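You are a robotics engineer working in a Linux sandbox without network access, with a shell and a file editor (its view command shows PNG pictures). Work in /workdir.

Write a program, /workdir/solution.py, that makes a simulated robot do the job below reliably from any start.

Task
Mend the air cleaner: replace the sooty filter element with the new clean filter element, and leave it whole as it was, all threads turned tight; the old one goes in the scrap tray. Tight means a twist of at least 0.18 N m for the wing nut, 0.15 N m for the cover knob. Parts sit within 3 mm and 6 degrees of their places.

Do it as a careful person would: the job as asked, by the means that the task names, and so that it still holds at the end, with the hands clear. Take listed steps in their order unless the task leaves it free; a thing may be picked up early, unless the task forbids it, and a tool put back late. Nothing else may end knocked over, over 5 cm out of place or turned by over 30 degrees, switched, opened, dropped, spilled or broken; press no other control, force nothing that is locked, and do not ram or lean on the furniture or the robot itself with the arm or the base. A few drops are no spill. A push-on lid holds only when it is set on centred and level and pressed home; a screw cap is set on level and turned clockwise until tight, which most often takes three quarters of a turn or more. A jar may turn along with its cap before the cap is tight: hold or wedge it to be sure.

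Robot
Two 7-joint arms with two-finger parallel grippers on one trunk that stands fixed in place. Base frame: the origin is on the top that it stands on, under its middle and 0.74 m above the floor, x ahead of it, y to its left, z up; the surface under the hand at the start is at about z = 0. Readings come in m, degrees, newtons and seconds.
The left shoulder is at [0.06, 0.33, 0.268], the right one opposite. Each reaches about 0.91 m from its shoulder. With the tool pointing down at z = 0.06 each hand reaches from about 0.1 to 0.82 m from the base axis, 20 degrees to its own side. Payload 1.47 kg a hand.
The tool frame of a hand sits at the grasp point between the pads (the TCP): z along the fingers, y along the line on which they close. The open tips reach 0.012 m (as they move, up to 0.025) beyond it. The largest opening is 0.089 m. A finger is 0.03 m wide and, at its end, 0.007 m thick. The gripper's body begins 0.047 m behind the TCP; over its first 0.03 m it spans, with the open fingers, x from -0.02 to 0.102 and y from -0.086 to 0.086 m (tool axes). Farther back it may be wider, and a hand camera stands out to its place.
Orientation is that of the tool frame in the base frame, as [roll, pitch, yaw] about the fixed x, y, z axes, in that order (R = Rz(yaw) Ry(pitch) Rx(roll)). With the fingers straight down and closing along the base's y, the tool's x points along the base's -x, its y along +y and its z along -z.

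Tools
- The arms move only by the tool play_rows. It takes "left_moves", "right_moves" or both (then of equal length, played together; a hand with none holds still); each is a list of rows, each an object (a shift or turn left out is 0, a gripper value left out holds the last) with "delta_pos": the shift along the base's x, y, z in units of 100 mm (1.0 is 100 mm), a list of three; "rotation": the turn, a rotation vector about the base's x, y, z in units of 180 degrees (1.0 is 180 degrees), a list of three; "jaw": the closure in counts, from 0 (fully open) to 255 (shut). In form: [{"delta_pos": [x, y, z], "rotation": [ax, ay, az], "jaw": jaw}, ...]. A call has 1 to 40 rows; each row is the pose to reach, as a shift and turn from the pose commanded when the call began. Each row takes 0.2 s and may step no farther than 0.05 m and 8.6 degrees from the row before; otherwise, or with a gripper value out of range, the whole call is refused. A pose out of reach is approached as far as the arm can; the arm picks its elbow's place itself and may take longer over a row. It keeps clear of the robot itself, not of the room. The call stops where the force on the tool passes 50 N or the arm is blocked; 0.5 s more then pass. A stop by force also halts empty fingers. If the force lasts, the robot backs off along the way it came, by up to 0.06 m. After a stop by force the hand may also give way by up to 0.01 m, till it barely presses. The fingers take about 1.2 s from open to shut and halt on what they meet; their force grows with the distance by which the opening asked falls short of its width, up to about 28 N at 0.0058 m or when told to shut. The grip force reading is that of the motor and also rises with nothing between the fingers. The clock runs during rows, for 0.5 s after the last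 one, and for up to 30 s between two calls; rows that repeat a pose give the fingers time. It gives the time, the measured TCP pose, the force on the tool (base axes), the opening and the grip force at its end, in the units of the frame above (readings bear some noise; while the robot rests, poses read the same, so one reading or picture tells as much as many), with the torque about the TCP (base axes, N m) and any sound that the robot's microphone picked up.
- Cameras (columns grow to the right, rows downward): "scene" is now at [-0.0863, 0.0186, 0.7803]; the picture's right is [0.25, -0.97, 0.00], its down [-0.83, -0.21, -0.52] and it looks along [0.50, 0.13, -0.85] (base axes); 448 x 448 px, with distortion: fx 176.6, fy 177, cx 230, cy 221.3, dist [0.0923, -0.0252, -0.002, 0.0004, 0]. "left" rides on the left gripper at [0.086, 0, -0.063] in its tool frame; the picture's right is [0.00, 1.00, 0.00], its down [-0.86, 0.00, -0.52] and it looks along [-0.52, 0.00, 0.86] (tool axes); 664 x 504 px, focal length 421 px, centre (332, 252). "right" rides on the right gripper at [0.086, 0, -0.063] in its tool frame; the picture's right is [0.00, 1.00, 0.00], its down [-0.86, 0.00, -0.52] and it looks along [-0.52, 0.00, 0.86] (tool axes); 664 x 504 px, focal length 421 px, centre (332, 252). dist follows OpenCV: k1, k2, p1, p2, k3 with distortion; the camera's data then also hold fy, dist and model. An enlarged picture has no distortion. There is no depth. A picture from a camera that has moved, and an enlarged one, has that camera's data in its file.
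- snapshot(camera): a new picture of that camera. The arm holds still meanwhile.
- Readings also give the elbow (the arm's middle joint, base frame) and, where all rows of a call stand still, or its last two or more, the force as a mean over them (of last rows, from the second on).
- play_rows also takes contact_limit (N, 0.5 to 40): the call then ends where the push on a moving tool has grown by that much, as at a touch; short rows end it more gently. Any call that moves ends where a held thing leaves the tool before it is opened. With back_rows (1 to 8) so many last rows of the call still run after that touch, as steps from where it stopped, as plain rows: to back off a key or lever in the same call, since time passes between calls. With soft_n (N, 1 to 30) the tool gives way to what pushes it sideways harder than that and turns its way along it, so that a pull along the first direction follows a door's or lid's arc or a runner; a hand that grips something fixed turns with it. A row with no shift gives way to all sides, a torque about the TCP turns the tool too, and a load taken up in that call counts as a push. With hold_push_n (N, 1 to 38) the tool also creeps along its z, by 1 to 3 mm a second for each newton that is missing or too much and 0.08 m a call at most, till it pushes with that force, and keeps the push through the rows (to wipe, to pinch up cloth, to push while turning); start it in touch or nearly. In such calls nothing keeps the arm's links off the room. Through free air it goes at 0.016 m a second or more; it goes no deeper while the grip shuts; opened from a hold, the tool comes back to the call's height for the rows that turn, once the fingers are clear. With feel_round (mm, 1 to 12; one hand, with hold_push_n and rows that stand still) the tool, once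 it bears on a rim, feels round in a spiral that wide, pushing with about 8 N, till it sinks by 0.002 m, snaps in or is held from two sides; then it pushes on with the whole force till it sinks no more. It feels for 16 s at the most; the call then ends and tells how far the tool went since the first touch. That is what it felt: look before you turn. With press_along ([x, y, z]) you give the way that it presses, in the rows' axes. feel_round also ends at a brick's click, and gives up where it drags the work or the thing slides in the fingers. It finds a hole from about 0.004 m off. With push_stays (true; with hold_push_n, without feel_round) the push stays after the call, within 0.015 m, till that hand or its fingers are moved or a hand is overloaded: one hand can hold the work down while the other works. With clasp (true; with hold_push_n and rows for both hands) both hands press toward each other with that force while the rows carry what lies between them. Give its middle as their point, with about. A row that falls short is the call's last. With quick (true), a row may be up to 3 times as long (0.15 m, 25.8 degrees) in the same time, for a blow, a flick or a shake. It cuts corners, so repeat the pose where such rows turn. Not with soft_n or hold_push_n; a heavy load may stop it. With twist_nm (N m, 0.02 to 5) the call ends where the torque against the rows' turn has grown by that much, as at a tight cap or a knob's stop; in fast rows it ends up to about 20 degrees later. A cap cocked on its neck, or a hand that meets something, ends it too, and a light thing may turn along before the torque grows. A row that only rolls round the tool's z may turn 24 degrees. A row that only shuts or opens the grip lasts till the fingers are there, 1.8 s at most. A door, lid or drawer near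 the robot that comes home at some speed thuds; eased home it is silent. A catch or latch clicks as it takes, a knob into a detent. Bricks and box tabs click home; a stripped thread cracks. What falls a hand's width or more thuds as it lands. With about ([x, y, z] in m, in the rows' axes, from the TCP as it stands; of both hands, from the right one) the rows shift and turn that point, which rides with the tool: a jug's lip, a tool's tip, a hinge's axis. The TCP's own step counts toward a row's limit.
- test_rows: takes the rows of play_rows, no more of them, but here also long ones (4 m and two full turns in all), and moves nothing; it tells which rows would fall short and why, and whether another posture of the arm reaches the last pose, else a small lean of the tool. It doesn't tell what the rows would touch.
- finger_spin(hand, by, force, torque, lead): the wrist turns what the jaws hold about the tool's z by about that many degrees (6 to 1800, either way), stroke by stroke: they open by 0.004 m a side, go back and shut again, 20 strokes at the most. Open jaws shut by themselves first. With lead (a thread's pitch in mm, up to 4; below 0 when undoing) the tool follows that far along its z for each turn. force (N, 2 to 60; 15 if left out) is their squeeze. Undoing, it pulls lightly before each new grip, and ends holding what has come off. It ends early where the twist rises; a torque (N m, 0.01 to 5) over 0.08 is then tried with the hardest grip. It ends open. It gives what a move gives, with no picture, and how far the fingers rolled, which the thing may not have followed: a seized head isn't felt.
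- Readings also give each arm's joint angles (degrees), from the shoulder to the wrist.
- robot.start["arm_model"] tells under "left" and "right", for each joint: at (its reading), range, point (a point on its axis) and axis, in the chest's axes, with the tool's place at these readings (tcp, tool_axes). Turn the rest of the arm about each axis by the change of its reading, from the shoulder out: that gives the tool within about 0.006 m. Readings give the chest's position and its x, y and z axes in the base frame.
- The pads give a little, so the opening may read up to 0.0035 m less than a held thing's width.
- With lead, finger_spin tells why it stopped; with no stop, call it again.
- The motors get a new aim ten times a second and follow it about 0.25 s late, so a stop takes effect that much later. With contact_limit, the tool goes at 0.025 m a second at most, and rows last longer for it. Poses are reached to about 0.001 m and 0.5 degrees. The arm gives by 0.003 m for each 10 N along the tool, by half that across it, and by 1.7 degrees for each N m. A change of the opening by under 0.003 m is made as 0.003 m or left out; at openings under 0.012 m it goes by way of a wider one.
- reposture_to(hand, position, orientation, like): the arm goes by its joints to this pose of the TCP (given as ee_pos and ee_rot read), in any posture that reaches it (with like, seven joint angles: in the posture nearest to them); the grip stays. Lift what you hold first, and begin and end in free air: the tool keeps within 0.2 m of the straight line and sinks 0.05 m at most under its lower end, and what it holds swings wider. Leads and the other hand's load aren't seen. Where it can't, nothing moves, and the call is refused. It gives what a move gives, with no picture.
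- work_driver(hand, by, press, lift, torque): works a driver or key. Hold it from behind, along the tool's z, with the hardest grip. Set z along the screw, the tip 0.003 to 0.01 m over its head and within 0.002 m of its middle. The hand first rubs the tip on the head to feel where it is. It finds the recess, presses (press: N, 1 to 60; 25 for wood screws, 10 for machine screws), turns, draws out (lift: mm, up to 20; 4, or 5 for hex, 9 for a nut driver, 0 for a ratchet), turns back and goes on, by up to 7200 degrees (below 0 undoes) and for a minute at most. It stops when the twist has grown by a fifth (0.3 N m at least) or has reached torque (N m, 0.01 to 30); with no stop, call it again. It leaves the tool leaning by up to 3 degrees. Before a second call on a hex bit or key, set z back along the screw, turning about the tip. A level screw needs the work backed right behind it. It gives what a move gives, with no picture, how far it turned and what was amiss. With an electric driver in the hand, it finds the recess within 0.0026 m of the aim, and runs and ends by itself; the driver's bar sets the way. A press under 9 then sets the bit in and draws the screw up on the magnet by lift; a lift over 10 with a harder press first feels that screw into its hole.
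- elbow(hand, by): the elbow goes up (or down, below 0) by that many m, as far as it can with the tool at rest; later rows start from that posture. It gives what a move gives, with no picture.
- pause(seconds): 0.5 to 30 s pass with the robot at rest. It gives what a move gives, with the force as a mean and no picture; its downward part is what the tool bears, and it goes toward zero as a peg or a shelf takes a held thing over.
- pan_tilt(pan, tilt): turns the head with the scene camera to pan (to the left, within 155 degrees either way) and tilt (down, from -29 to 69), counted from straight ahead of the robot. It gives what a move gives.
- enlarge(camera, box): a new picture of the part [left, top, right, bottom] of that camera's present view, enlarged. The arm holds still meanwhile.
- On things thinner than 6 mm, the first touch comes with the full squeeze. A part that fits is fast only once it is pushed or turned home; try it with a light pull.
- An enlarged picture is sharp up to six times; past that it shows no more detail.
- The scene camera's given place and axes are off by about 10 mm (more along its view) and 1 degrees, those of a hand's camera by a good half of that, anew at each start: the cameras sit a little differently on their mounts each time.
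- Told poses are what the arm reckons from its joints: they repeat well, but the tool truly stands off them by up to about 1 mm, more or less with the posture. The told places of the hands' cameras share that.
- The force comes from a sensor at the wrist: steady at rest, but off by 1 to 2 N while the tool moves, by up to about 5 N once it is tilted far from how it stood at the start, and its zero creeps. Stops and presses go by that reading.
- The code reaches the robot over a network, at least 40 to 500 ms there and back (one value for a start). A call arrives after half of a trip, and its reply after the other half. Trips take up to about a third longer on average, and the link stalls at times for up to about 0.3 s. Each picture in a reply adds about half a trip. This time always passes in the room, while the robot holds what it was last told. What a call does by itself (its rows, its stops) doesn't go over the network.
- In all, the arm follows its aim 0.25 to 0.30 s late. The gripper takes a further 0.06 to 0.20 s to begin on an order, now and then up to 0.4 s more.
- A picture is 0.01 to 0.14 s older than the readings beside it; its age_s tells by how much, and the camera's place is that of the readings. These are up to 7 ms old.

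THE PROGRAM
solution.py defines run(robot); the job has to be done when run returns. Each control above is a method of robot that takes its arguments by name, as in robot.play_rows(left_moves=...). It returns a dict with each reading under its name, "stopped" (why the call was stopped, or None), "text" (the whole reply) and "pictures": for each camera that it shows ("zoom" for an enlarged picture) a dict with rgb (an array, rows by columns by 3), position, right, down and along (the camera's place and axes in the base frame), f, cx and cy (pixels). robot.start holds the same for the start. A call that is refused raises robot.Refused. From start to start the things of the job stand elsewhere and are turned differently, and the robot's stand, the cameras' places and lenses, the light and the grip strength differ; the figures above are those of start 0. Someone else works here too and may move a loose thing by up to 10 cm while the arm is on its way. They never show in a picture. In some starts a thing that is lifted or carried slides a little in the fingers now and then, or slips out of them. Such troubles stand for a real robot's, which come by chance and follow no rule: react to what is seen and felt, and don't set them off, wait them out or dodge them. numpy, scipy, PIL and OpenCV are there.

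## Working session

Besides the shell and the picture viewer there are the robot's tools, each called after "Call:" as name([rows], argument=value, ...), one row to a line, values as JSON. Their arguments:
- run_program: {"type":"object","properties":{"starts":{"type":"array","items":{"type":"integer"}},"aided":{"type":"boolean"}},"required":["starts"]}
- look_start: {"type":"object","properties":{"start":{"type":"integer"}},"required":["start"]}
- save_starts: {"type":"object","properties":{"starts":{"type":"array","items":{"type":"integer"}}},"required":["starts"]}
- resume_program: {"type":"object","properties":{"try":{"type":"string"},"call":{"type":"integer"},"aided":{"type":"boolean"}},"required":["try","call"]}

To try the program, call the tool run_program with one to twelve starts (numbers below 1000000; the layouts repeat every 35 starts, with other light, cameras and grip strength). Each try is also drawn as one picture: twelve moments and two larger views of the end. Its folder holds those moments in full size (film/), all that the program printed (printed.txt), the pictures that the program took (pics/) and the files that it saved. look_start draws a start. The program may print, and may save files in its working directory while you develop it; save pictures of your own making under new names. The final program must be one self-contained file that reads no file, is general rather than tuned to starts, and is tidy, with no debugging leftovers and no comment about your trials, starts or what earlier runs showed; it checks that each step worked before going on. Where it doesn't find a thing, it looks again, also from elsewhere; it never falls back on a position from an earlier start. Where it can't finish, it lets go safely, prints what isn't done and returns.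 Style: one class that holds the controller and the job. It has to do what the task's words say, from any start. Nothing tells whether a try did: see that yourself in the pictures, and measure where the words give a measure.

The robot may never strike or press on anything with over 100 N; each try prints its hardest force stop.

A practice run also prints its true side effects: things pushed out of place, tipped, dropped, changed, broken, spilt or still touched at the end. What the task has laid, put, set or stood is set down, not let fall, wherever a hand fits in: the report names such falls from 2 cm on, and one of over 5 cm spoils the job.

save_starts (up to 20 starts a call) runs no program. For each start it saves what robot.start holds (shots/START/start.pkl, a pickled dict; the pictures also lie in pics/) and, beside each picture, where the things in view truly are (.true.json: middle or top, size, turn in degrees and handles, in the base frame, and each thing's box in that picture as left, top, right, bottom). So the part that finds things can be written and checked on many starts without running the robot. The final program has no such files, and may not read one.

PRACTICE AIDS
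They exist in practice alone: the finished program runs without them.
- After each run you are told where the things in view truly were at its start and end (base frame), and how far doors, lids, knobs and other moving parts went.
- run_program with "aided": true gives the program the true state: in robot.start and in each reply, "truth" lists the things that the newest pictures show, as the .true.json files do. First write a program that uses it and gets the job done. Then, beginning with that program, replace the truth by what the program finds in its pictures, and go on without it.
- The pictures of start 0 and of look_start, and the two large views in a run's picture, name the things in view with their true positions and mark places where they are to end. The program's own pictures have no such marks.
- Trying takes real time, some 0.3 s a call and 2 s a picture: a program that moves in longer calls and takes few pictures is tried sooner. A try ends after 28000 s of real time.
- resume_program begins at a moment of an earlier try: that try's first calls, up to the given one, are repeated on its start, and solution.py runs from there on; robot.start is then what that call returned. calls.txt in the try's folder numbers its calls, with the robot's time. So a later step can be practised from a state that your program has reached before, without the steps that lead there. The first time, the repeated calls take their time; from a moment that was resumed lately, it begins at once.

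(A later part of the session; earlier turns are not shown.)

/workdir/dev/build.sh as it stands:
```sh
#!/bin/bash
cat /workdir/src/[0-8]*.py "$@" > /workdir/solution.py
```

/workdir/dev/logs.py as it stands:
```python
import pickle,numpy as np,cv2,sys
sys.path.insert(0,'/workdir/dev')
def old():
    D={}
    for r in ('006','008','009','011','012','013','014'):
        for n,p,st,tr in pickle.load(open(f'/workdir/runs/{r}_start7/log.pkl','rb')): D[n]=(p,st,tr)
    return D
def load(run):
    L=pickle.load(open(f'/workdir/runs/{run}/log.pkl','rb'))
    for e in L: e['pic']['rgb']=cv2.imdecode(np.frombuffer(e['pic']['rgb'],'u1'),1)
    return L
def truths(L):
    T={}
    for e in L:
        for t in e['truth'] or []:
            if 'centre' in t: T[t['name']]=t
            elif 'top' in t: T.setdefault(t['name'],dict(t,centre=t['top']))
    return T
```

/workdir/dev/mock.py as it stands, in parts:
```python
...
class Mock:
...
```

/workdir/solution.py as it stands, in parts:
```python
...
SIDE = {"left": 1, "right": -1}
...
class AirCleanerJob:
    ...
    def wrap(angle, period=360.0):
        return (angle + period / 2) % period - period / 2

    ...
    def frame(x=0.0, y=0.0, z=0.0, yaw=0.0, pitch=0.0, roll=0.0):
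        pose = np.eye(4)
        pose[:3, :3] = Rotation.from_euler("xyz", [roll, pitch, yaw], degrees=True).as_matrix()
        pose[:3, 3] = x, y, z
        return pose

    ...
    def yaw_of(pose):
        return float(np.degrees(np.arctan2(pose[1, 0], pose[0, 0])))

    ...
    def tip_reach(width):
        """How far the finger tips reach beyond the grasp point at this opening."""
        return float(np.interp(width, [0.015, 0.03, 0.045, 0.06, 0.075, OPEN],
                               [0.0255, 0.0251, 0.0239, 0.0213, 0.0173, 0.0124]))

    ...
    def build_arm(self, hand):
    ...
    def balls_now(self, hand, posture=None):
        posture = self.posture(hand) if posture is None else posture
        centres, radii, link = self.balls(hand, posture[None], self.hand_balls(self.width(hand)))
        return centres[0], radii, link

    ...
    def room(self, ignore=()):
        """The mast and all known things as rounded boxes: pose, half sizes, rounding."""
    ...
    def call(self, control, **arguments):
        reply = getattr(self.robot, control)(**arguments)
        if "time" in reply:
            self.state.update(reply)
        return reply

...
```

View /workdir/pics/s.png

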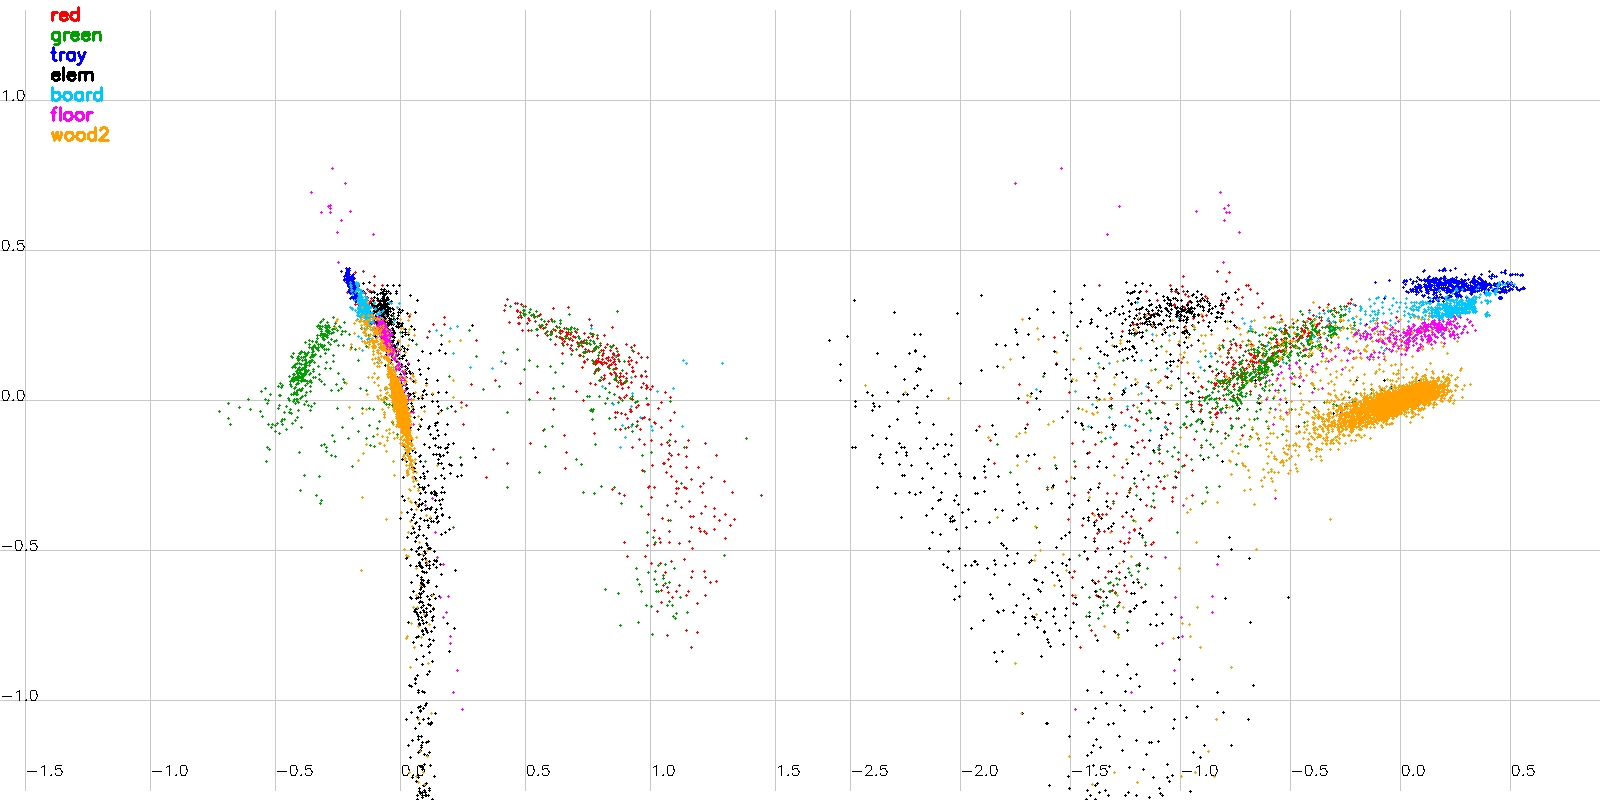

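```bash
cd /workdir; cat > src/05_parts.py <<'E'

# What the things look like, each in a frame under its middle with x along its length.
#   size:    length, breadth and height
#   boxes:   rounded boxes that the arms keep clear of, where the size alone is too coarse
#   solids:  oval prisms: half length, half breadth, squareness, bottom, top, and optionally the
#            half sizes of a hole and a pose of their own
#   colours: ovals on which a colour is expected: colour, height, half length, half breadth,
#            squareness and optionally a shift along y
ELEMENT = {
    "size": (0.1, 0.052, 0.048),
    "solids": ((0.05, 0.026, 2.7, 0, 0.004, (0.033, 0.0095)),
               (0.042, 0.018, 2.7, 0.004, 0.044, (0.033, 0.0095)),
               (0.044, 0.02, 2.7, 0.044, 0.048, (0.033, 0.0095))),
    "colours": (("dark", 0.047, 0.04, 0.016, 2.7), ("dark", 0.004, 0.045, 0.021, 2.7),
                ("around", 0.0, 0.06, 0.036, 2.7), ("around", 0.047, 0.054, 0.03, 2.7))}
PARTS = {
    "cleaner": {
        "size": (0.15, 0.11, 0.185),
        "boxes": (((0, 0, 0.003), (0.075, 0.055, 0.003), 0.0, 0),
                  ((0, 0, 0.07), (0.04, 0.015, 0.048), 0.025, 0),
                  ((0, 0, 0.15), (0, 0, 0.012), 0.027, 0)),
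        "solids": ((0.075, 0.055, 40, 0, 0.005), (0.06, 0.036, 2.7, 0.078, 0.128),
                   (0.027, 0.027, 2, 0.145, 0.167)),
        "colours": (("red", 0.09, 0.052, 0.028, 2.7), ("red", 0.125, 0.052, 0.028, 2.7),
                    ("red", 0.16, 0.022, 0.022, 2), ("base", 0.005, 0.068, 0.048, 9),
                    ("around", 0.0, 0.088, 0.068, 9))},
    "leaflet": {
        "size": (0.42, 0.193, 0.265),
        "boxes": (((0, -0.025, 0.132), (0.21, 0.001, 0.15), 0.008, -28),
                  ((0, 0, 0), (0.21, 0.097, 0.003), 0.005, 0),
                  ((0, 0.02, 0.07), (0.13, 0.05, 0.07), 0.005, 0)),
        "solids": ((0.21, 0.0965, 40, 0, 0.002),
                   (0.21, 0.15, 40, -0.001, 0.001, None, (0, -0.025, 0.1325, 0, 0, 62))),
        "colours": (("paper", 0.002, 0.195, 0.085, 9), ("paper", 0.09, 0.195, 0.001, 9, -0.048),
                    ("paper", 0.18, 0.195, 0.001, 9, 0.0), ("paper", 0.25, 0.195, 0.001, 9, 0.038),
                    ("around", 0.0, 0.235, 0.12, 9))},
    "tray": {
        "size": (0.16, 0.12, 0.026),
        "solids": ((0.08, 0.06, 40, 0, 0.026, (0.077, 0.057)),),
        "colours": (("pale", 0.004, 0.06, 0.04, 9), ("pale", 0.02, 0.068, 0.048, 9),
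                    ("pale", 0.01, 0.03, 0.02, 2), ("around", 0.0, 0.093, 0.073, 9),
                    ("around", 0.026, 0.093, 0.073, 9))},
    "new element": ELEMENT,
    "old element": ELEMENT,
    "sleeve": {"size": (0.104, 0.056, 0.041)},
    "plate": {"size": (0.1, 0.052, 0.013)},
    "nut": {"size": (0.04, 0.017, 0.02)},
    "cover": {"size": (0.12, 0.072, 0.089)},
    "knob": {"size": (0.034, 0.031, 0.018)},
}
# Stations of the left hand from which the table is surveyed; the right hand's mirror them.
REST = (0.24, 0.62, 0.46, 25)
OUTLOOKS = ((0.52, 0.14, 0.48, 10), (0.17, 0.0, 0.48, 90))
WORK_AREA = (-0.5, -0.8, 0.8, 0.8)
E
cat > src/10_init.py <<'E'


class AirCleanerJob:
    """Controller for both arms, and the job that it does with them."""

    def __init__(self, robot):
        self.robot = robot
        self.state = dict(robot.start)
        self.random = np.random.default_rng(0)
        self.arms = {}
        self.things = {}
        self.loads = dict.fromkeys(SIDE)
        self.aim = {hand: self.tool(hand) for hand in SIDE}
        self.mounts = {}
        self.wood = {}
        for hand in SIDE:
            self.build_arm(hand)

E
cat > src/30_vision.py <<'E'

    # ------------------------------------------------------------------ pictures

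    def look(self, camera):
        return self.view_of(camera, self.call("snapshot", camera=camera)["pictures"][camera])

    def view_of(self, camera, picture):
        """A picture with what is needed to interpret it."""
        told = np.eye(4)
        told[:3] = np.transpose([picture[key] for key in ("right", "down", "along", "position")])
        focal = picture["f"], picture.get("fy", picture["f"])
        view = {"camera": camera, "told": told, "focal": np.array(focal, float),
                "middle": np.array([picture["cx"], picture["cy"]]) - 0.5,
                "dist": picture.get("dist"),
                "rgb": cv2.GaussianBlur(picture["rgb"].astype(np.float32), (0, 0), 0.8),
                "balls": [], "fingers": []}
        for hand in SIDE:
            centres, radii, link = self.balls_now(hand)
            shown = link < (7 if hand == camera else 8)
            view["balls"] += list(zip(centres[shown], radii[shown]))
        if camera in SIDE:
            tool, width = self.tool(camera), self.width(camera)
            reach = self.tip_reach(width)
            for side in (1, -1):
                view["fingers"] += [
                    (tool @ self.frame(0, side * (width / 2 + 0.005), reach - 0.03),
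                     (0.0155, 0.005, 0.03)),
                    (tool @ self.frame(0, side * (width / 2 + 0.022), reach - 0.062),
                     (0.012, 0.02, 0.03))]
        height, breadth = view["rgb"].shape[:2]
        pixels = np.stack(np.meshgrid(np.arange(1.5, breadth, 4), np.arange(1.5, height, 4)), -1)
        flat = (pixels - view["middle"]) / view["focal"]
        if view["dist"] is not None:
            flat = cv2.undistortPoints(flat.reshape(-1, 1, 2), np.eye(3),
                                       np.array(view["dist"], float)).reshape(flat.shape)
        rays = np.concatenate([flat, np.ones_like(flat[..., :1])], axis=-1)
        view["rays"] = rays / np.linalg.norm(rays, axis=-1, keepdims=True)
        view["colours"] = self.colour_maps(view)
        return view

    def eye(self, view):
        return view["told"] @ self.mounts.get(view["camera"], np.eye(4))

    def project(self, view, points, eye=None):
        eye = self.eye(view) if eye is None else eye
        local = (points - eye[:3, 3]) @ eye[:3, :3]
        flat = np.clip(local[..., :2] / np.maximum(local[..., 2:], 1e-3), -2.5, 2.5)
        if view["dist"] is not None:
            k1, k2, p1, p2, k3 = view["dist"]
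            x, y = flat[..., 0], flat[..., 1]
            square = x * x + y * y
            bent = np.minimum(square, (view["rays"][0, 0, 2] ** -2 - 1) * 1.1)
            gain = 1 + bent * (k1 + bent * (k2 + bent * k3))
            flat = np.stack([x * gain + 2 * p1 * x * y + p2 * (square + 2 * x * x),
                             y * gain + 2 * p2 * x * y + p1 * (square + 2 * y * y)], axis=-1)
        return (flat * view["focal"] + view["middle"]).astype(np.float32)

    def free_range(self, view, ignore=()):
        """How far each ray of a view runs before the robot or a known thing stops it."""
        eye = self.eye(view)
        slack = 0.001 if view["camera"] in self.mounts else 0.008
        rays = view["rays"] @ eye[:3, :3].T
        depth = np.full(rays.shape[:2], 9.0)
        for centre, radius in view["balls"]:
            along = rays @ (centre - eye[:3, 3])
            miss = np.sum((centre - eye[:3, 3]) ** 2) - along ** 2
            hit = (miss < (radius + slack) ** 2) & (along > 0)
            depth[hit] = np.minimum(depth[hit], along[hit] - radius)
        boxes = [(pose, np.add(half, rounding)) for pose, half, rounding in self.room(ignore)]
        for pose, half in boxes + view["fingers"]:
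            origin = (eye[:3, 3] - pose[:3, 3]) @ pose[:3, :3]
            slopes = 1 / (rays @ pose[:3, :3] + 1e-12)
            span = np.add(half, slack) * np.abs(slopes)
            enter, leave = (-origin * slopes - span).max(-1), (-origin * slopes + span).min(-1)
            hit = (enter < leave) & (leave > 0)
            depth[hit] = np.minimum(depth[hit], enter[hit])
        return depth.astype(np.float32)

    def in_sight(self, view, depth, points, pixels):
        column, row = np.moveaxis(pixels // 4, -1, 0).astype(int)
        inside = (row >= 1) & (row < len(depth) - 1) & (column >= 1) & (column < len(depth[0]) - 1)
        distance = np.linalg.norm(points - self.eye(view)[:3, 3], axis=-1)
        return inside & (depth[row * inside, column * inside] > distance - 0.004)

    @staticmethod
    def ramp(values, zero, one):
        return np.clip((values - zero) / (one - zero), 0, 1)

    def colour_maps(self, view):
        """How much each pixel looks like each material, judged against the table's wood."""
        logs = np.log(view["rgb"] + 10)
        eye = self.eye(view)
        rays = view["rays"] @ eye[:3, :3].T
        ground = eye[:3, 3] + rays * eye[2, 3] / np.maximum(-rays[..., 2:], 1e-3)
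        sample = logs[1::4, 1::4][:rays.shape[0], :rays.shape[1]]
        warm, cool = sample[..., 0] - sample[..., 1], sample[..., 2] - sample[..., 1]
        wooden = (np.abs(warm - 0.18) < 0.16) & (np.abs(cool + 0.42) < 0.16)
        wooden &= (sample[..., 1] > 4.2) & (np.abs(ground[..., 1]) < 0.6)
        wooden &= np.abs(ground[..., 0] - 0.2) < 0.35
        if wooden.sum() > 300:
            self.wood[view["camera"]] = np.median(sample[wooden], axis=0)
        logs -= self.wood.get(view["camera"], np.log([200, 165, 112])).astype(np.float32)
        light, warm, cool = logs.mean(axis=2), logs[..., 0] - logs[..., 1], logs[..., 2] - logs[..., 1]
        ramp, bluish = self.ramp, cool - 0.2 * np.maximum(light, -0.6)
        red, green = ramp(warm, 0.3, 0.45), ramp(-warm - 0.5 * cool, 0.08, 0.16) * ramp(warm, -0.15, -0.22)
        wood = ramp(np.abs(bluish), 0.15, 0.09) * ramp(np.abs(warm), 0.14, 0.08) * ramp(light, -0.8, -0.6)
        yellow = ramp(bluish, -0.25, -0.45) * (1 - red) * (1 - green)
        dark = np.maximum(ramp(light, -0.55, -0.8) * (1 - red) * (1 - green), yellow)
        pale = ramp(bluish - warm, 0.22, 0.34) * ramp(light, -1.0, -0.7) * (1 - green)
        printed = cv2.morphologyEx(pale, cv2.MORPH_CLOSE, np.ones((41, 41), np.uint8))
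        return {"wood": wood, "around": wood, "red": red, "green": green, "base": green,
                "dark": dark, "yellow": yellow, "pale": pale, "paper": printed * (1 - wood)}

    # ------------------------------------------------------------------ finding things by colour

    @staticmethod
    def oval(half_length, half_breadth, squareness, count):
        """Evenly spaced points on a rounded rectangle."""
        angles = np.linspace(0, 2 * np.pi, 721)
        points = np.stack([np.cos(angles), np.sin(angles)], axis=1)
        points /= np.sum(np.abs(points) ** squareness, axis=1, keepdims=True) ** (1 / squareness)
        points *= half_length, half_breadth
        run = np.append(0, np.cumsum(np.linalg.norm(np.diff(points, axis=0), axis=1)))
        marks = (np.arange(count) + 0.5) * run[-1] / count
        return np.stack([np.interp(marks, run, column) for column in points.T], axis=1)

    def layer(self, views, depths, colour, xs, ys, z, hopeful=False):
        """A level slice through the scene: how far the views agree on a colour at each point."""
        points = np.stack([*np.meshgrid(xs, ys), np.full((len(ys), len(xs)), z)], axis=-1)
        total, count, best = (np.zeros(points.shape[:2], np.float32) for _ in range(3))
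        for view, depth in zip(views, depths):
            pixels = self.project(view, points)
            seen = self.in_sight(view, depth, points, pixels)
            value = cv2.remap(view["colours"][colour], pixels, None, cv2.INTER_LINEAR) * seen
            total, count, best = total + value, count + seen, np.maximum(best, value)
        if hopeful:
            return np.where(count > 0, best, np.float32(0.45))
        return (total + 0.1) / (count + 0.25)

    def search(self, name, views, area, cell, z=0.0):
        """The pose in an area at which a standing thing matches the colours best, and its score."""
        pad = int((PARTS[name]["size"][0] * 0.6 + 0.04) / cell)
        xs, ys = (np.arange(area[k] - pad * cell, area[k + 2] + pad * cell, cell) for k in (0, 1))
        depths = [self.free_range(view, (name,)) for view in views]
        rings = []
        for colour, height, length, breadth, squareness, *shift in PARTS[name]["colours"]:
            hopeful = colour in ("around", "base")
            rings.append((colour == "around", self.oval(length, breadth, squareness, 24) + (0, sum(shift)),
                          self.layer(views, depths, colour, xs, ys, z + height, hopeful)))
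        rows, columns = len(ys) - 2 * pad, len(xs) - 2 * pad
        best = (0.0, np.eye(4))
        for yaw in np.arange(0, 360 if name == "leaflet" else 180, 6):
            turn, sums, counts = self.frame(yaw=yaw)[:2, :2], np.zeros((2, rows, columns), np.float32), [0, 0]
            for outside, ring, layer in rings:
                for column, row in np.round(ring @ turn.T / cell).astype(int) + pad:
                    sums[int(outside)] += layer[row:row + rows, column:column + columns]
                counts[int(outside)] += len(ring)
            scores = (sums[0] / counts[0]) ** 2 * (0.4 + 0.6 * sums[1] / counts[1])
            row, column = np.unravel_index(scores.argmax(), scores.shape)
            if scores[row, column] > best[0]:
                best = float(scores[row, column]), self.frame(xs[column + pad], ys[row + pad], z, yaw)
        return best[1], best[0]
E
dev/build.sh; cat > dev/evs.py <<'E'
import sys,pickle,time; sys.path[:0]=['/workdir','/workdir/dev']
import solution as S,mock,numpy as np,cv2
from logs import *
np.set_printoptions(precision=4,suppress=True,linewidth=200)
T=pickle.load(open('/workdir/dev/truth.pkl','rb'))
NAMES={'cleaner':'filter cover','leaflet':'air cleaner leaflet','tray':'scrap tray','new element':'clean filter element','old element':'sooty filter element','sleeve':'foam sleeve','plate':'filter plate','nut':'wing nut','cover':'filter cover','knob':'cover knob'}
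def job(s): return S.AirCleanerJob(mock.Mock(s%35))
def views(j,L):
    V=[]
    for e in L: j.state.update(e['state']); V.append(j.view_of(e['hand'],e['pic']))
    return V
def err(j,name,pose,t):
    if NAMES[name] not in t: return np.round([*pose[:2,3],j.yaw_of(pose)],3)
    t=t[NAMES[name]]; return np.round([*(pose[:2,3]-t['centre'][:2])*1000,j.wrap(j.yaw_of(pose)-t['yaw'],360 if name=='leaflet' else 180)],0)
if __name__=='__main__':
  for s in (map(int,sys.argv[1:]) if sys.argv[1:] else range(35)):
    j=job(s); t0=time.time(); V=views(j,load(T[s]['run'])); out=[]
    for name,cell in (('leaflet',0.01),('cleaner',0.006),('tray',0.006),('new element',0.005)):
        pose,sc=j.search(name,V,S.WORK_AREA,cell); j.things[name]=pose; out.append(f'{name[:4]} {sc:.2f} {err(j,name,pose,T[s])}')
    print(s,*out,round(time.time()-t0,1))
E
python3 dev/evs.py
```

```text
0 leaf 0.85 [ 6.  5. -2.] clea 0.85 [4. 4. 6.] tray 0.88 [-3. -1.  3.] new  0.62 [14. -3.  4.] 2.3
1 leaf 0.78 [ 11. -11.  -1.] clea 0.69 [-2. -4.  0.] tray 0.87 [-7. -3. -3.] new  0.61 [ 7.  1. -3.] 2.1
2 leaf 0.81 [ 5. -8.  1.] clea 0.83 [-8.  4.  0.] tray 0.91 [-5. 11.  4.] new  0.62 [ -4.   7. -10.] 2.4
3 leaf 0.79 [ 7.  8. -2.] clea 0.83 [4. 4. 6.] tray 0.91 [ 1. -3.  1.] new  0.57 [ 2. -1. -4.] 2.4
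4 leaf 0.42 [  -0.13   -0.14 -120.  ] clea 0.61 [  6.  -2. -12.] tray 0.75 [15. -4.  1.] new  0.69 [10.  3. -6.] 2.4
5 leaf 0.85 [ 1. -2.  2.] clea 0.62 [ 4.  4. -3.] tray 0.84 [ 4.  9. -1.] new  0.42 [-405.   75.  -87.] 2.2
6 leaf 0.55 [ -0.18   0.3  -78.  ] clea 0.54 [ 0.  4. -0.] tray 0.91 [ 2. -1.  2.] new  0.54 [-2.  4. -5.] 2.2
7 leaf 0.82 [-8. -2.  3.] clea 0.65 [ 0. -2.  6.] tray 0.74 [-2.  1. -6.] new  0.70 [-2. -2. -3.] 2.2
8 leaf 0.44 [ -0.12   0.14 -54.  ] clea 0.65 [ 6. -8. -0.] tray 0.93 [-3.  2.  1.] new  0.79 [ 4. -4.  0.] 2.3
9 leaf 0.40 [ -0.14   0.17 -54.  ] clea 0.57 [ 2.  6. -0.] tray 0.93 [-5.  8.  4.] new  0.68 [-5.  2. 13.] 2.1
10 leaf 0.70 [10. 13.  2.] clea 0.72 [-2.  2.  6.] tray 0.87 [-3. -4. -5.] new  0.67 [-4.  8.  1.] 2.5
11 leaf 0.71 [15.  6. -3.] clea 0.77 [-2.  6. -6.] tray 0.91 [-4.  4.  3.] new  0.63 [-4.  5. -1.] 2.3
12 leaf 0.44 [ -0.16  -0.25 -90.  ] clea 0.58 [  0.   4. -12.] tray 0.76 [10.  1. -3.] new  0.62 [ 3. -6. 11.] 2.3
13 leaf 0.38 [ -0.19   0.27 -72.  ] clea 0.48 [14.  0. -6.] tray 0.77 [ 0.  1. -2.] new  0.54 [13. -2. -1.] 2.2
14 leaf 0.81 [16.  4.  2.] clea 0.56 [ 3. -3.  3.] tray 0.91 [-8. -1. -3.] new  0.64 [-4. -1.  4.] 2.2
15 leaf 0.47 [  -0.22   -0.31 -114.  ] clea 0.59 [  2. -12.  -0.] tray 0.73 [-3. -1.  6.] new  0.65 [ -7. -14.   0.] 2.2
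16 leaf 0.81 [10. -8.  2.] clea 0.88 [-2. -2.  6.] tray 0.91 [-5. -3.  1.] new  0.62 [ 1. -1. -1.] 2.3
17 leaf 0.49 [ -0.17   0.28 -78.  ] clea 0.68 [-6. -8. 12.] tray 0.88 [ -4. -10.   3.] new  0.56 [-3. -9. 22.] 2.2
18 leaf 0.41 [  -0.13   -0.14 -126.  ] clea 0.55 [ 8.  0. 12.] tray 0.75 [-22.   1.   1.] new  0.59 [-7. -2.  4.] 2.5
19 leaf 0.89 [-5. -4.  1.] clea 0.72 [ 6. -2.  6.] tray 0.91 [ 1. -4. -2.] new  0.59 [-6. -6. 13.] 2.2
20 leaf 0.42 [ -0.14   0.19 -66.  ] clea 0.63 [  0. -14.   6.] tray 0.86 [-6. -8.  7.] new  0.64 [-1. -9.  4.] 2.4
21 leaf 0.42 [  -0.12   -0.1  -120.  ] clea 0.50 [  2.   0. -18.] tray 0.92 [ 2.  0. -1.] new  0.65 [ 3. -6.  3.] 2.9
22 leaf 0.79 [ 1. -4.  0.] clea 0.72 [ 0. -2. -0.] tray 0.88 [-2. -1.  2.] new  0.78 [2. 4. 3.] 2.5
23 leaf 0.44 [  -0.19   -0.27 -108.  ] clea 0.65 [ 0.  0. -6.] tray 0.84 [-7. -4.  0.] new  0.86 [-5.  0.  0.] 2.4
24 leaf 0.82 [10.  0.  3.] clea 0.83 [4. 4. 0.] tray 0.91 [ 4.  7. -1.] new  0.65 [9. 2. 2.] 2.2
25 leaf 0.43 [  -0.18   -0.25 -108.  ] clea 0.59 [-4.  6. -0.] tray 0.72 [-20.  11.  -2.] new  0.79 [-10.   6.   3.] 2.3
26 leaf 0.80 [-17.  -7.   2.] clea 0.65 [-10.   0.  -6.] tray 0.91 [-4. -5. -5.] new  0.62 [-8. -1.  4.] 2.6
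27 leaf 0.84 [-3.  5. -4.] clea 0.75 [ 6.  2. -0.] tray 0.89 [-8.  5.  0.] new  0.82 [ 2.  4. -2.] 2.5
28 leaf 0.82 [13. 10.  2.] clea 0.85 [ 4.  4. -6.] tray 0.85 [10.  3. -1.] new  0.66 [14. -8.  8.] 2.8
29 leaf 0.50 [ -0.19   0.28 -72.  ] clea 0.63 [ 0.  4. 12.] tray 0.81 [-10.   4.   4.] new  0.74 [-3.  2. -5.] 3.0
30 leaf 0.40 [ -0.14   0.17 -54.  ] clea 0.58 [ 8. 12.  6.] tray 0.83 [-12.   3.   0.] new  0.81 [-7.  3. -3.] 2.3
31 leaf 0.89 [-1.  9. -1.] clea 0.75 [-2. 12.  0.] tray 0.91 [-8.  7. -5.] new  0.70 [-6. 13.  1.] 2.5
32 leaf 0.40 [  -0.2    -0.27 -114.  ] clea 0.55 [2. 6. 6.] tray 0.80 [-7.  2.  1.] new  0.63 [1. 3. 4.] 2.1
33 leaf 0.88 [  0. -10.  -1.] clea 0.76 [ 0.  2. -0.] tray 0.85 [ 0. -4.  3.] new  0.84 [-3. -4. -2.] 2.1
34 leaf 0.78 [ 0. -7.  1.] clea 0.77 [4. 2. 0.] tray 0.93 [1. 2. 8.] new  0.63 [ 7. -1. -7.] 2.3
```

```bash
cd /workdir && ls && ls src dev && wc -l src/*.py && cat src/00_head.py src/05_parts.py src/10_init.py
```

```text
dev
mont.py
pics
runs
shots
solution.py
src
start0
tab.py
dev:
build.sh
cam0.py
d_survey.py
d_t.py
evs.py
kin0.py
lib0.py
logs.py
mk.sh
mock.py
ov.py
ov2.py
sheet.py
t1.py
truth.pkl

src:
00_head.py
05_parts.py
10_init.py
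20_motion.py
30_vision.py
   46 src/00_head.py
   54 src/05_parts.py
   18 src/10_init.py
  402 src/20_motion.py
  162 src/30_vision.py
  682 total
"""Mend the air cleaner: take it apart, swap the filter element and build it up again.

Lengths are in metres and angles in degrees, joint angles in radians. A "station" is a pose of a
hand that points down: x, y, z, yaw and an optional pitch about the line on which the jaws close.
"""
import itertools

import cv2
import numpy as np
from scipy.spatial.transform import Rotation

SIDE = {"left": 1, "right": -1}
OPEN = 0.0888
SAFE_Z = 0.37
AMPLE = 0.025
SCANT = 0.002

# The right arm with its forearm folded down, as rows of balls: link, first and last centre as
# seen from the shoulder, radius, count. The left arm is its mirror image.
ARM_BALLS = (
    (0, (0, 0, -0.225), (0, 0, -0.115), 0.052, 4),
    (0, (-0.065, 0, -0.235), (-0.065, 0, -0.235), 0.04, 1),
    (1, (0, 0, -0.06), (0, 0.01, 0), 0.053, 2),
    (2, (0, 0.08, -0.005), (0, 0.08, 0.095), 0.061, 3),
    (2, (0, 0.035, 0.12), (0, 0, 0.16), 0.052, 2),
    (3, (0, 0, 0.22), (0.0525, 0, 0.293), 0.054, 3),
    (4, (0.0525, -0.07, 0.293), (0.125, -0.065, 0.205), 0.05, 3),
    (4, (0.13, -0.02, 0.19), (0.13, 0, 0.14), 0.048, 2),
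    (5, (0.13, 0, 0.09), (0.13, -0.06, 0.015), 0.04, 3),
    (5, (0.13, -0.055, -0.0495), (0.13, -0.055, -0.0495), 0.044, 1),
    (6, (0.13, 0.005, -0.0495), (0.206, 0, -0.04), 0.046, 3),
    (6, (0.206, 0, -0.085), (0.206, 0, -0.125), 0.043, 2),
)
# The gripper's body and camera in the tool frame: centre and radius.
HAND_BALLS = (
    (0, 0.025, -0.075, 0.032), (0, -0.025, -0.075, 0.032), (0, 0.02, -0.12, 0.039),
    (0, -0.02, -0.12, 0.039), (0.094, 0, -0.08, 0.021), (0.06, 0, -0.11, 0.015),
    (-0.038, 0, -0.1, 0.025),
)
# The camera mast as rounded boxes: centre, half sizes, rounding, lean about y.
MAST = (
    ((0, 0, 0.03), (0, 0, 0.03), 0.055, 0), ((-0.03, 0, 0.095), (0.09, 0.028, 0.01), 0.005, 0),
    ((-0.088, 0, 0.395), (0, 0, 0.31), 0.024, -14.7), ((-0.15, 0, 0.81), (0, 0, 0.02), 0.1, 0),
)
USUAL_POSTURE = np.radians([0, -10, 0, 115, 0, 70, 0])
POSTURE_SPREAD = np.radians([35, 25, 35, 25, 35, 25, 120])

# What the things look like, each in a frame under its middle with x along its length.
#   size:    length, breadth and height
#   boxes:   rounded boxes that the arms keep clear of, where the size alone is too coarse
#   solids:  oval prisms: half length, half breadth, squareness, bottom, top, and optionally the
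#            half sizes of a hole and a pose of their own
#   colours: ovals on which a colour is expected: colour, height, half length, half breadth,
#            squareness and optionally a shift along y
ELEMENT = {
    "size": (0.1, 0.052, 0.048),
    "solids": ((0.05, 0.026, 2.7, 0, 0.004, (0.033, 0.0095)),
               (0.042, 0.018, 2.7, 0.004, 0.044, (0.033, 0.0095)),
               (0.044, 0.02, 2.7, 0.044, 0.048, (0.033, 0.0095))),
    "colours": (("dark", 0.047, 0.04, 0.016, 2.7), ("dark", 0.004, 0.045, 0.021, 2.7),
                ("around", 0.0, 0.06, 0.036, 2.7), ("around", 0.047, 0.054, 0.03, 2.7))}
PARTS = {
    "cleaner": {
        "size": (0.15, 0.11, 0.185),
        "boxes": (((0, 0, 0.003), (0.075, 0.055, 0.003), 0.0, 0),
                  ((0, 0, 0.07), (0.04, 0.015, 0.048), 0.025, 0),
                  ((0, 0, 0.15), (0, 0, 0.012), 0.027, 0)),
        "solids": ((0.075, 0.055, 40, 0, 0.005), (0.06, 0.036, 2.7, 0.078, 0.128),
                   (0.027, 0.027, 2, 0.145, 0.167)),
        "colours": (("red", 0.09, 0.052, 0.028, 2.7), ("red", 0.125, 0.052, 0.028, 2.7),
                    ("red", 0.16, 0.022, 0.022, 2), ("base", 0.005, 0.068, 0.048, 9),
                    ("around", 0.0, 0.088, 0.068, 9))},
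    "leaflet": {
        "size": (0.42, 0.193, 0.265),
        "boxes": (((0, -0.025, 0.132), (0.21, 0.001, 0.15), 0.008, -28),
                  ((0, 0, 0), (0.21, 0.097, 0.003), 0.005, 0),
                  ((0, 0.02, 0.07), (0.13, 0.05, 0.07), 0.005, 0)),
        "solids": ((0.21, 0.0965, 40, 0, 0.002),
                   (0.21, 0.15, 40, -0.001, 0.001, None, (0, -0.025, 0.1325, 0, 0, 62))),
        "colours": (("paper", 0.002, 0.195, 0.085, 9), ("paper", 0.09, 0.195, 0.001, 9, -0.048),
                    ("paper", 0.18, 0.195, 0.001, 9, 0.0), ("paper", 0.25, 0.195, 0.001, 9, 0.038),
                    ("around", 0.0, 0.235, 0.12, 9))},
    "tray": {
        "size": (0.16, 0.12, 0.026),
        "solids": ((0.08, 0.06, 40, 0, 0.026, (0.077, 0.057)),),
        "colours": (("pale", 0.004, 0.06, 0.04, 9), ("pale", 0.02, 0.068, 0.048, 9),
                    ("pale", 0.01, 0.03, 0.02, 2), ("around", 0.0, 0.093, 0.073, 9),
                    ("around", 0.026, 0.093, 0.073, 9))},
    "new element": ELEMENT,
    "old element": ELEMENT,
    "sleeve": {"size": (0.104, 0.056, 0.041)},
    "plate": {"size": (0.1, 0.052, 0.013)},
    "nut": {"size": (0.04, 0.017, 0.02)},
    "cover": {"size": (0.12, 0.072, 0.089)},
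    "knob": {"size": (0.034, 0.031, 0.018)},
}
# Stations of the left hand from which the table is surveyed; the right hand's mirror them.
REST = (0.24, 0.62, 0.46, 25)
OUTLOOKS = ((0.52, 0.14, 0.48, 10), (0.17, 0.0, 0.48, 90))
WORK_AREA = (-0.5, -0.8, 0.8, 0.8)


class AirCleanerJob:
    """Controller for both arms, and the job that it does with them."""

    def __init__(self, robot):
        self.robot = robot
        self.state = dict(robot.start)
        self.random = np.random.default_rng(0)
        self.arms = {}
        self.things = {}
        self.loads = dict.fromkeys(SIDE)
        self.aim = {hand: self.tool(hand) for hand in SIDE}
        self.mounts = {}
        self.wood = {}
        for hand in SIDE:
            self.build_arm(hand)
```

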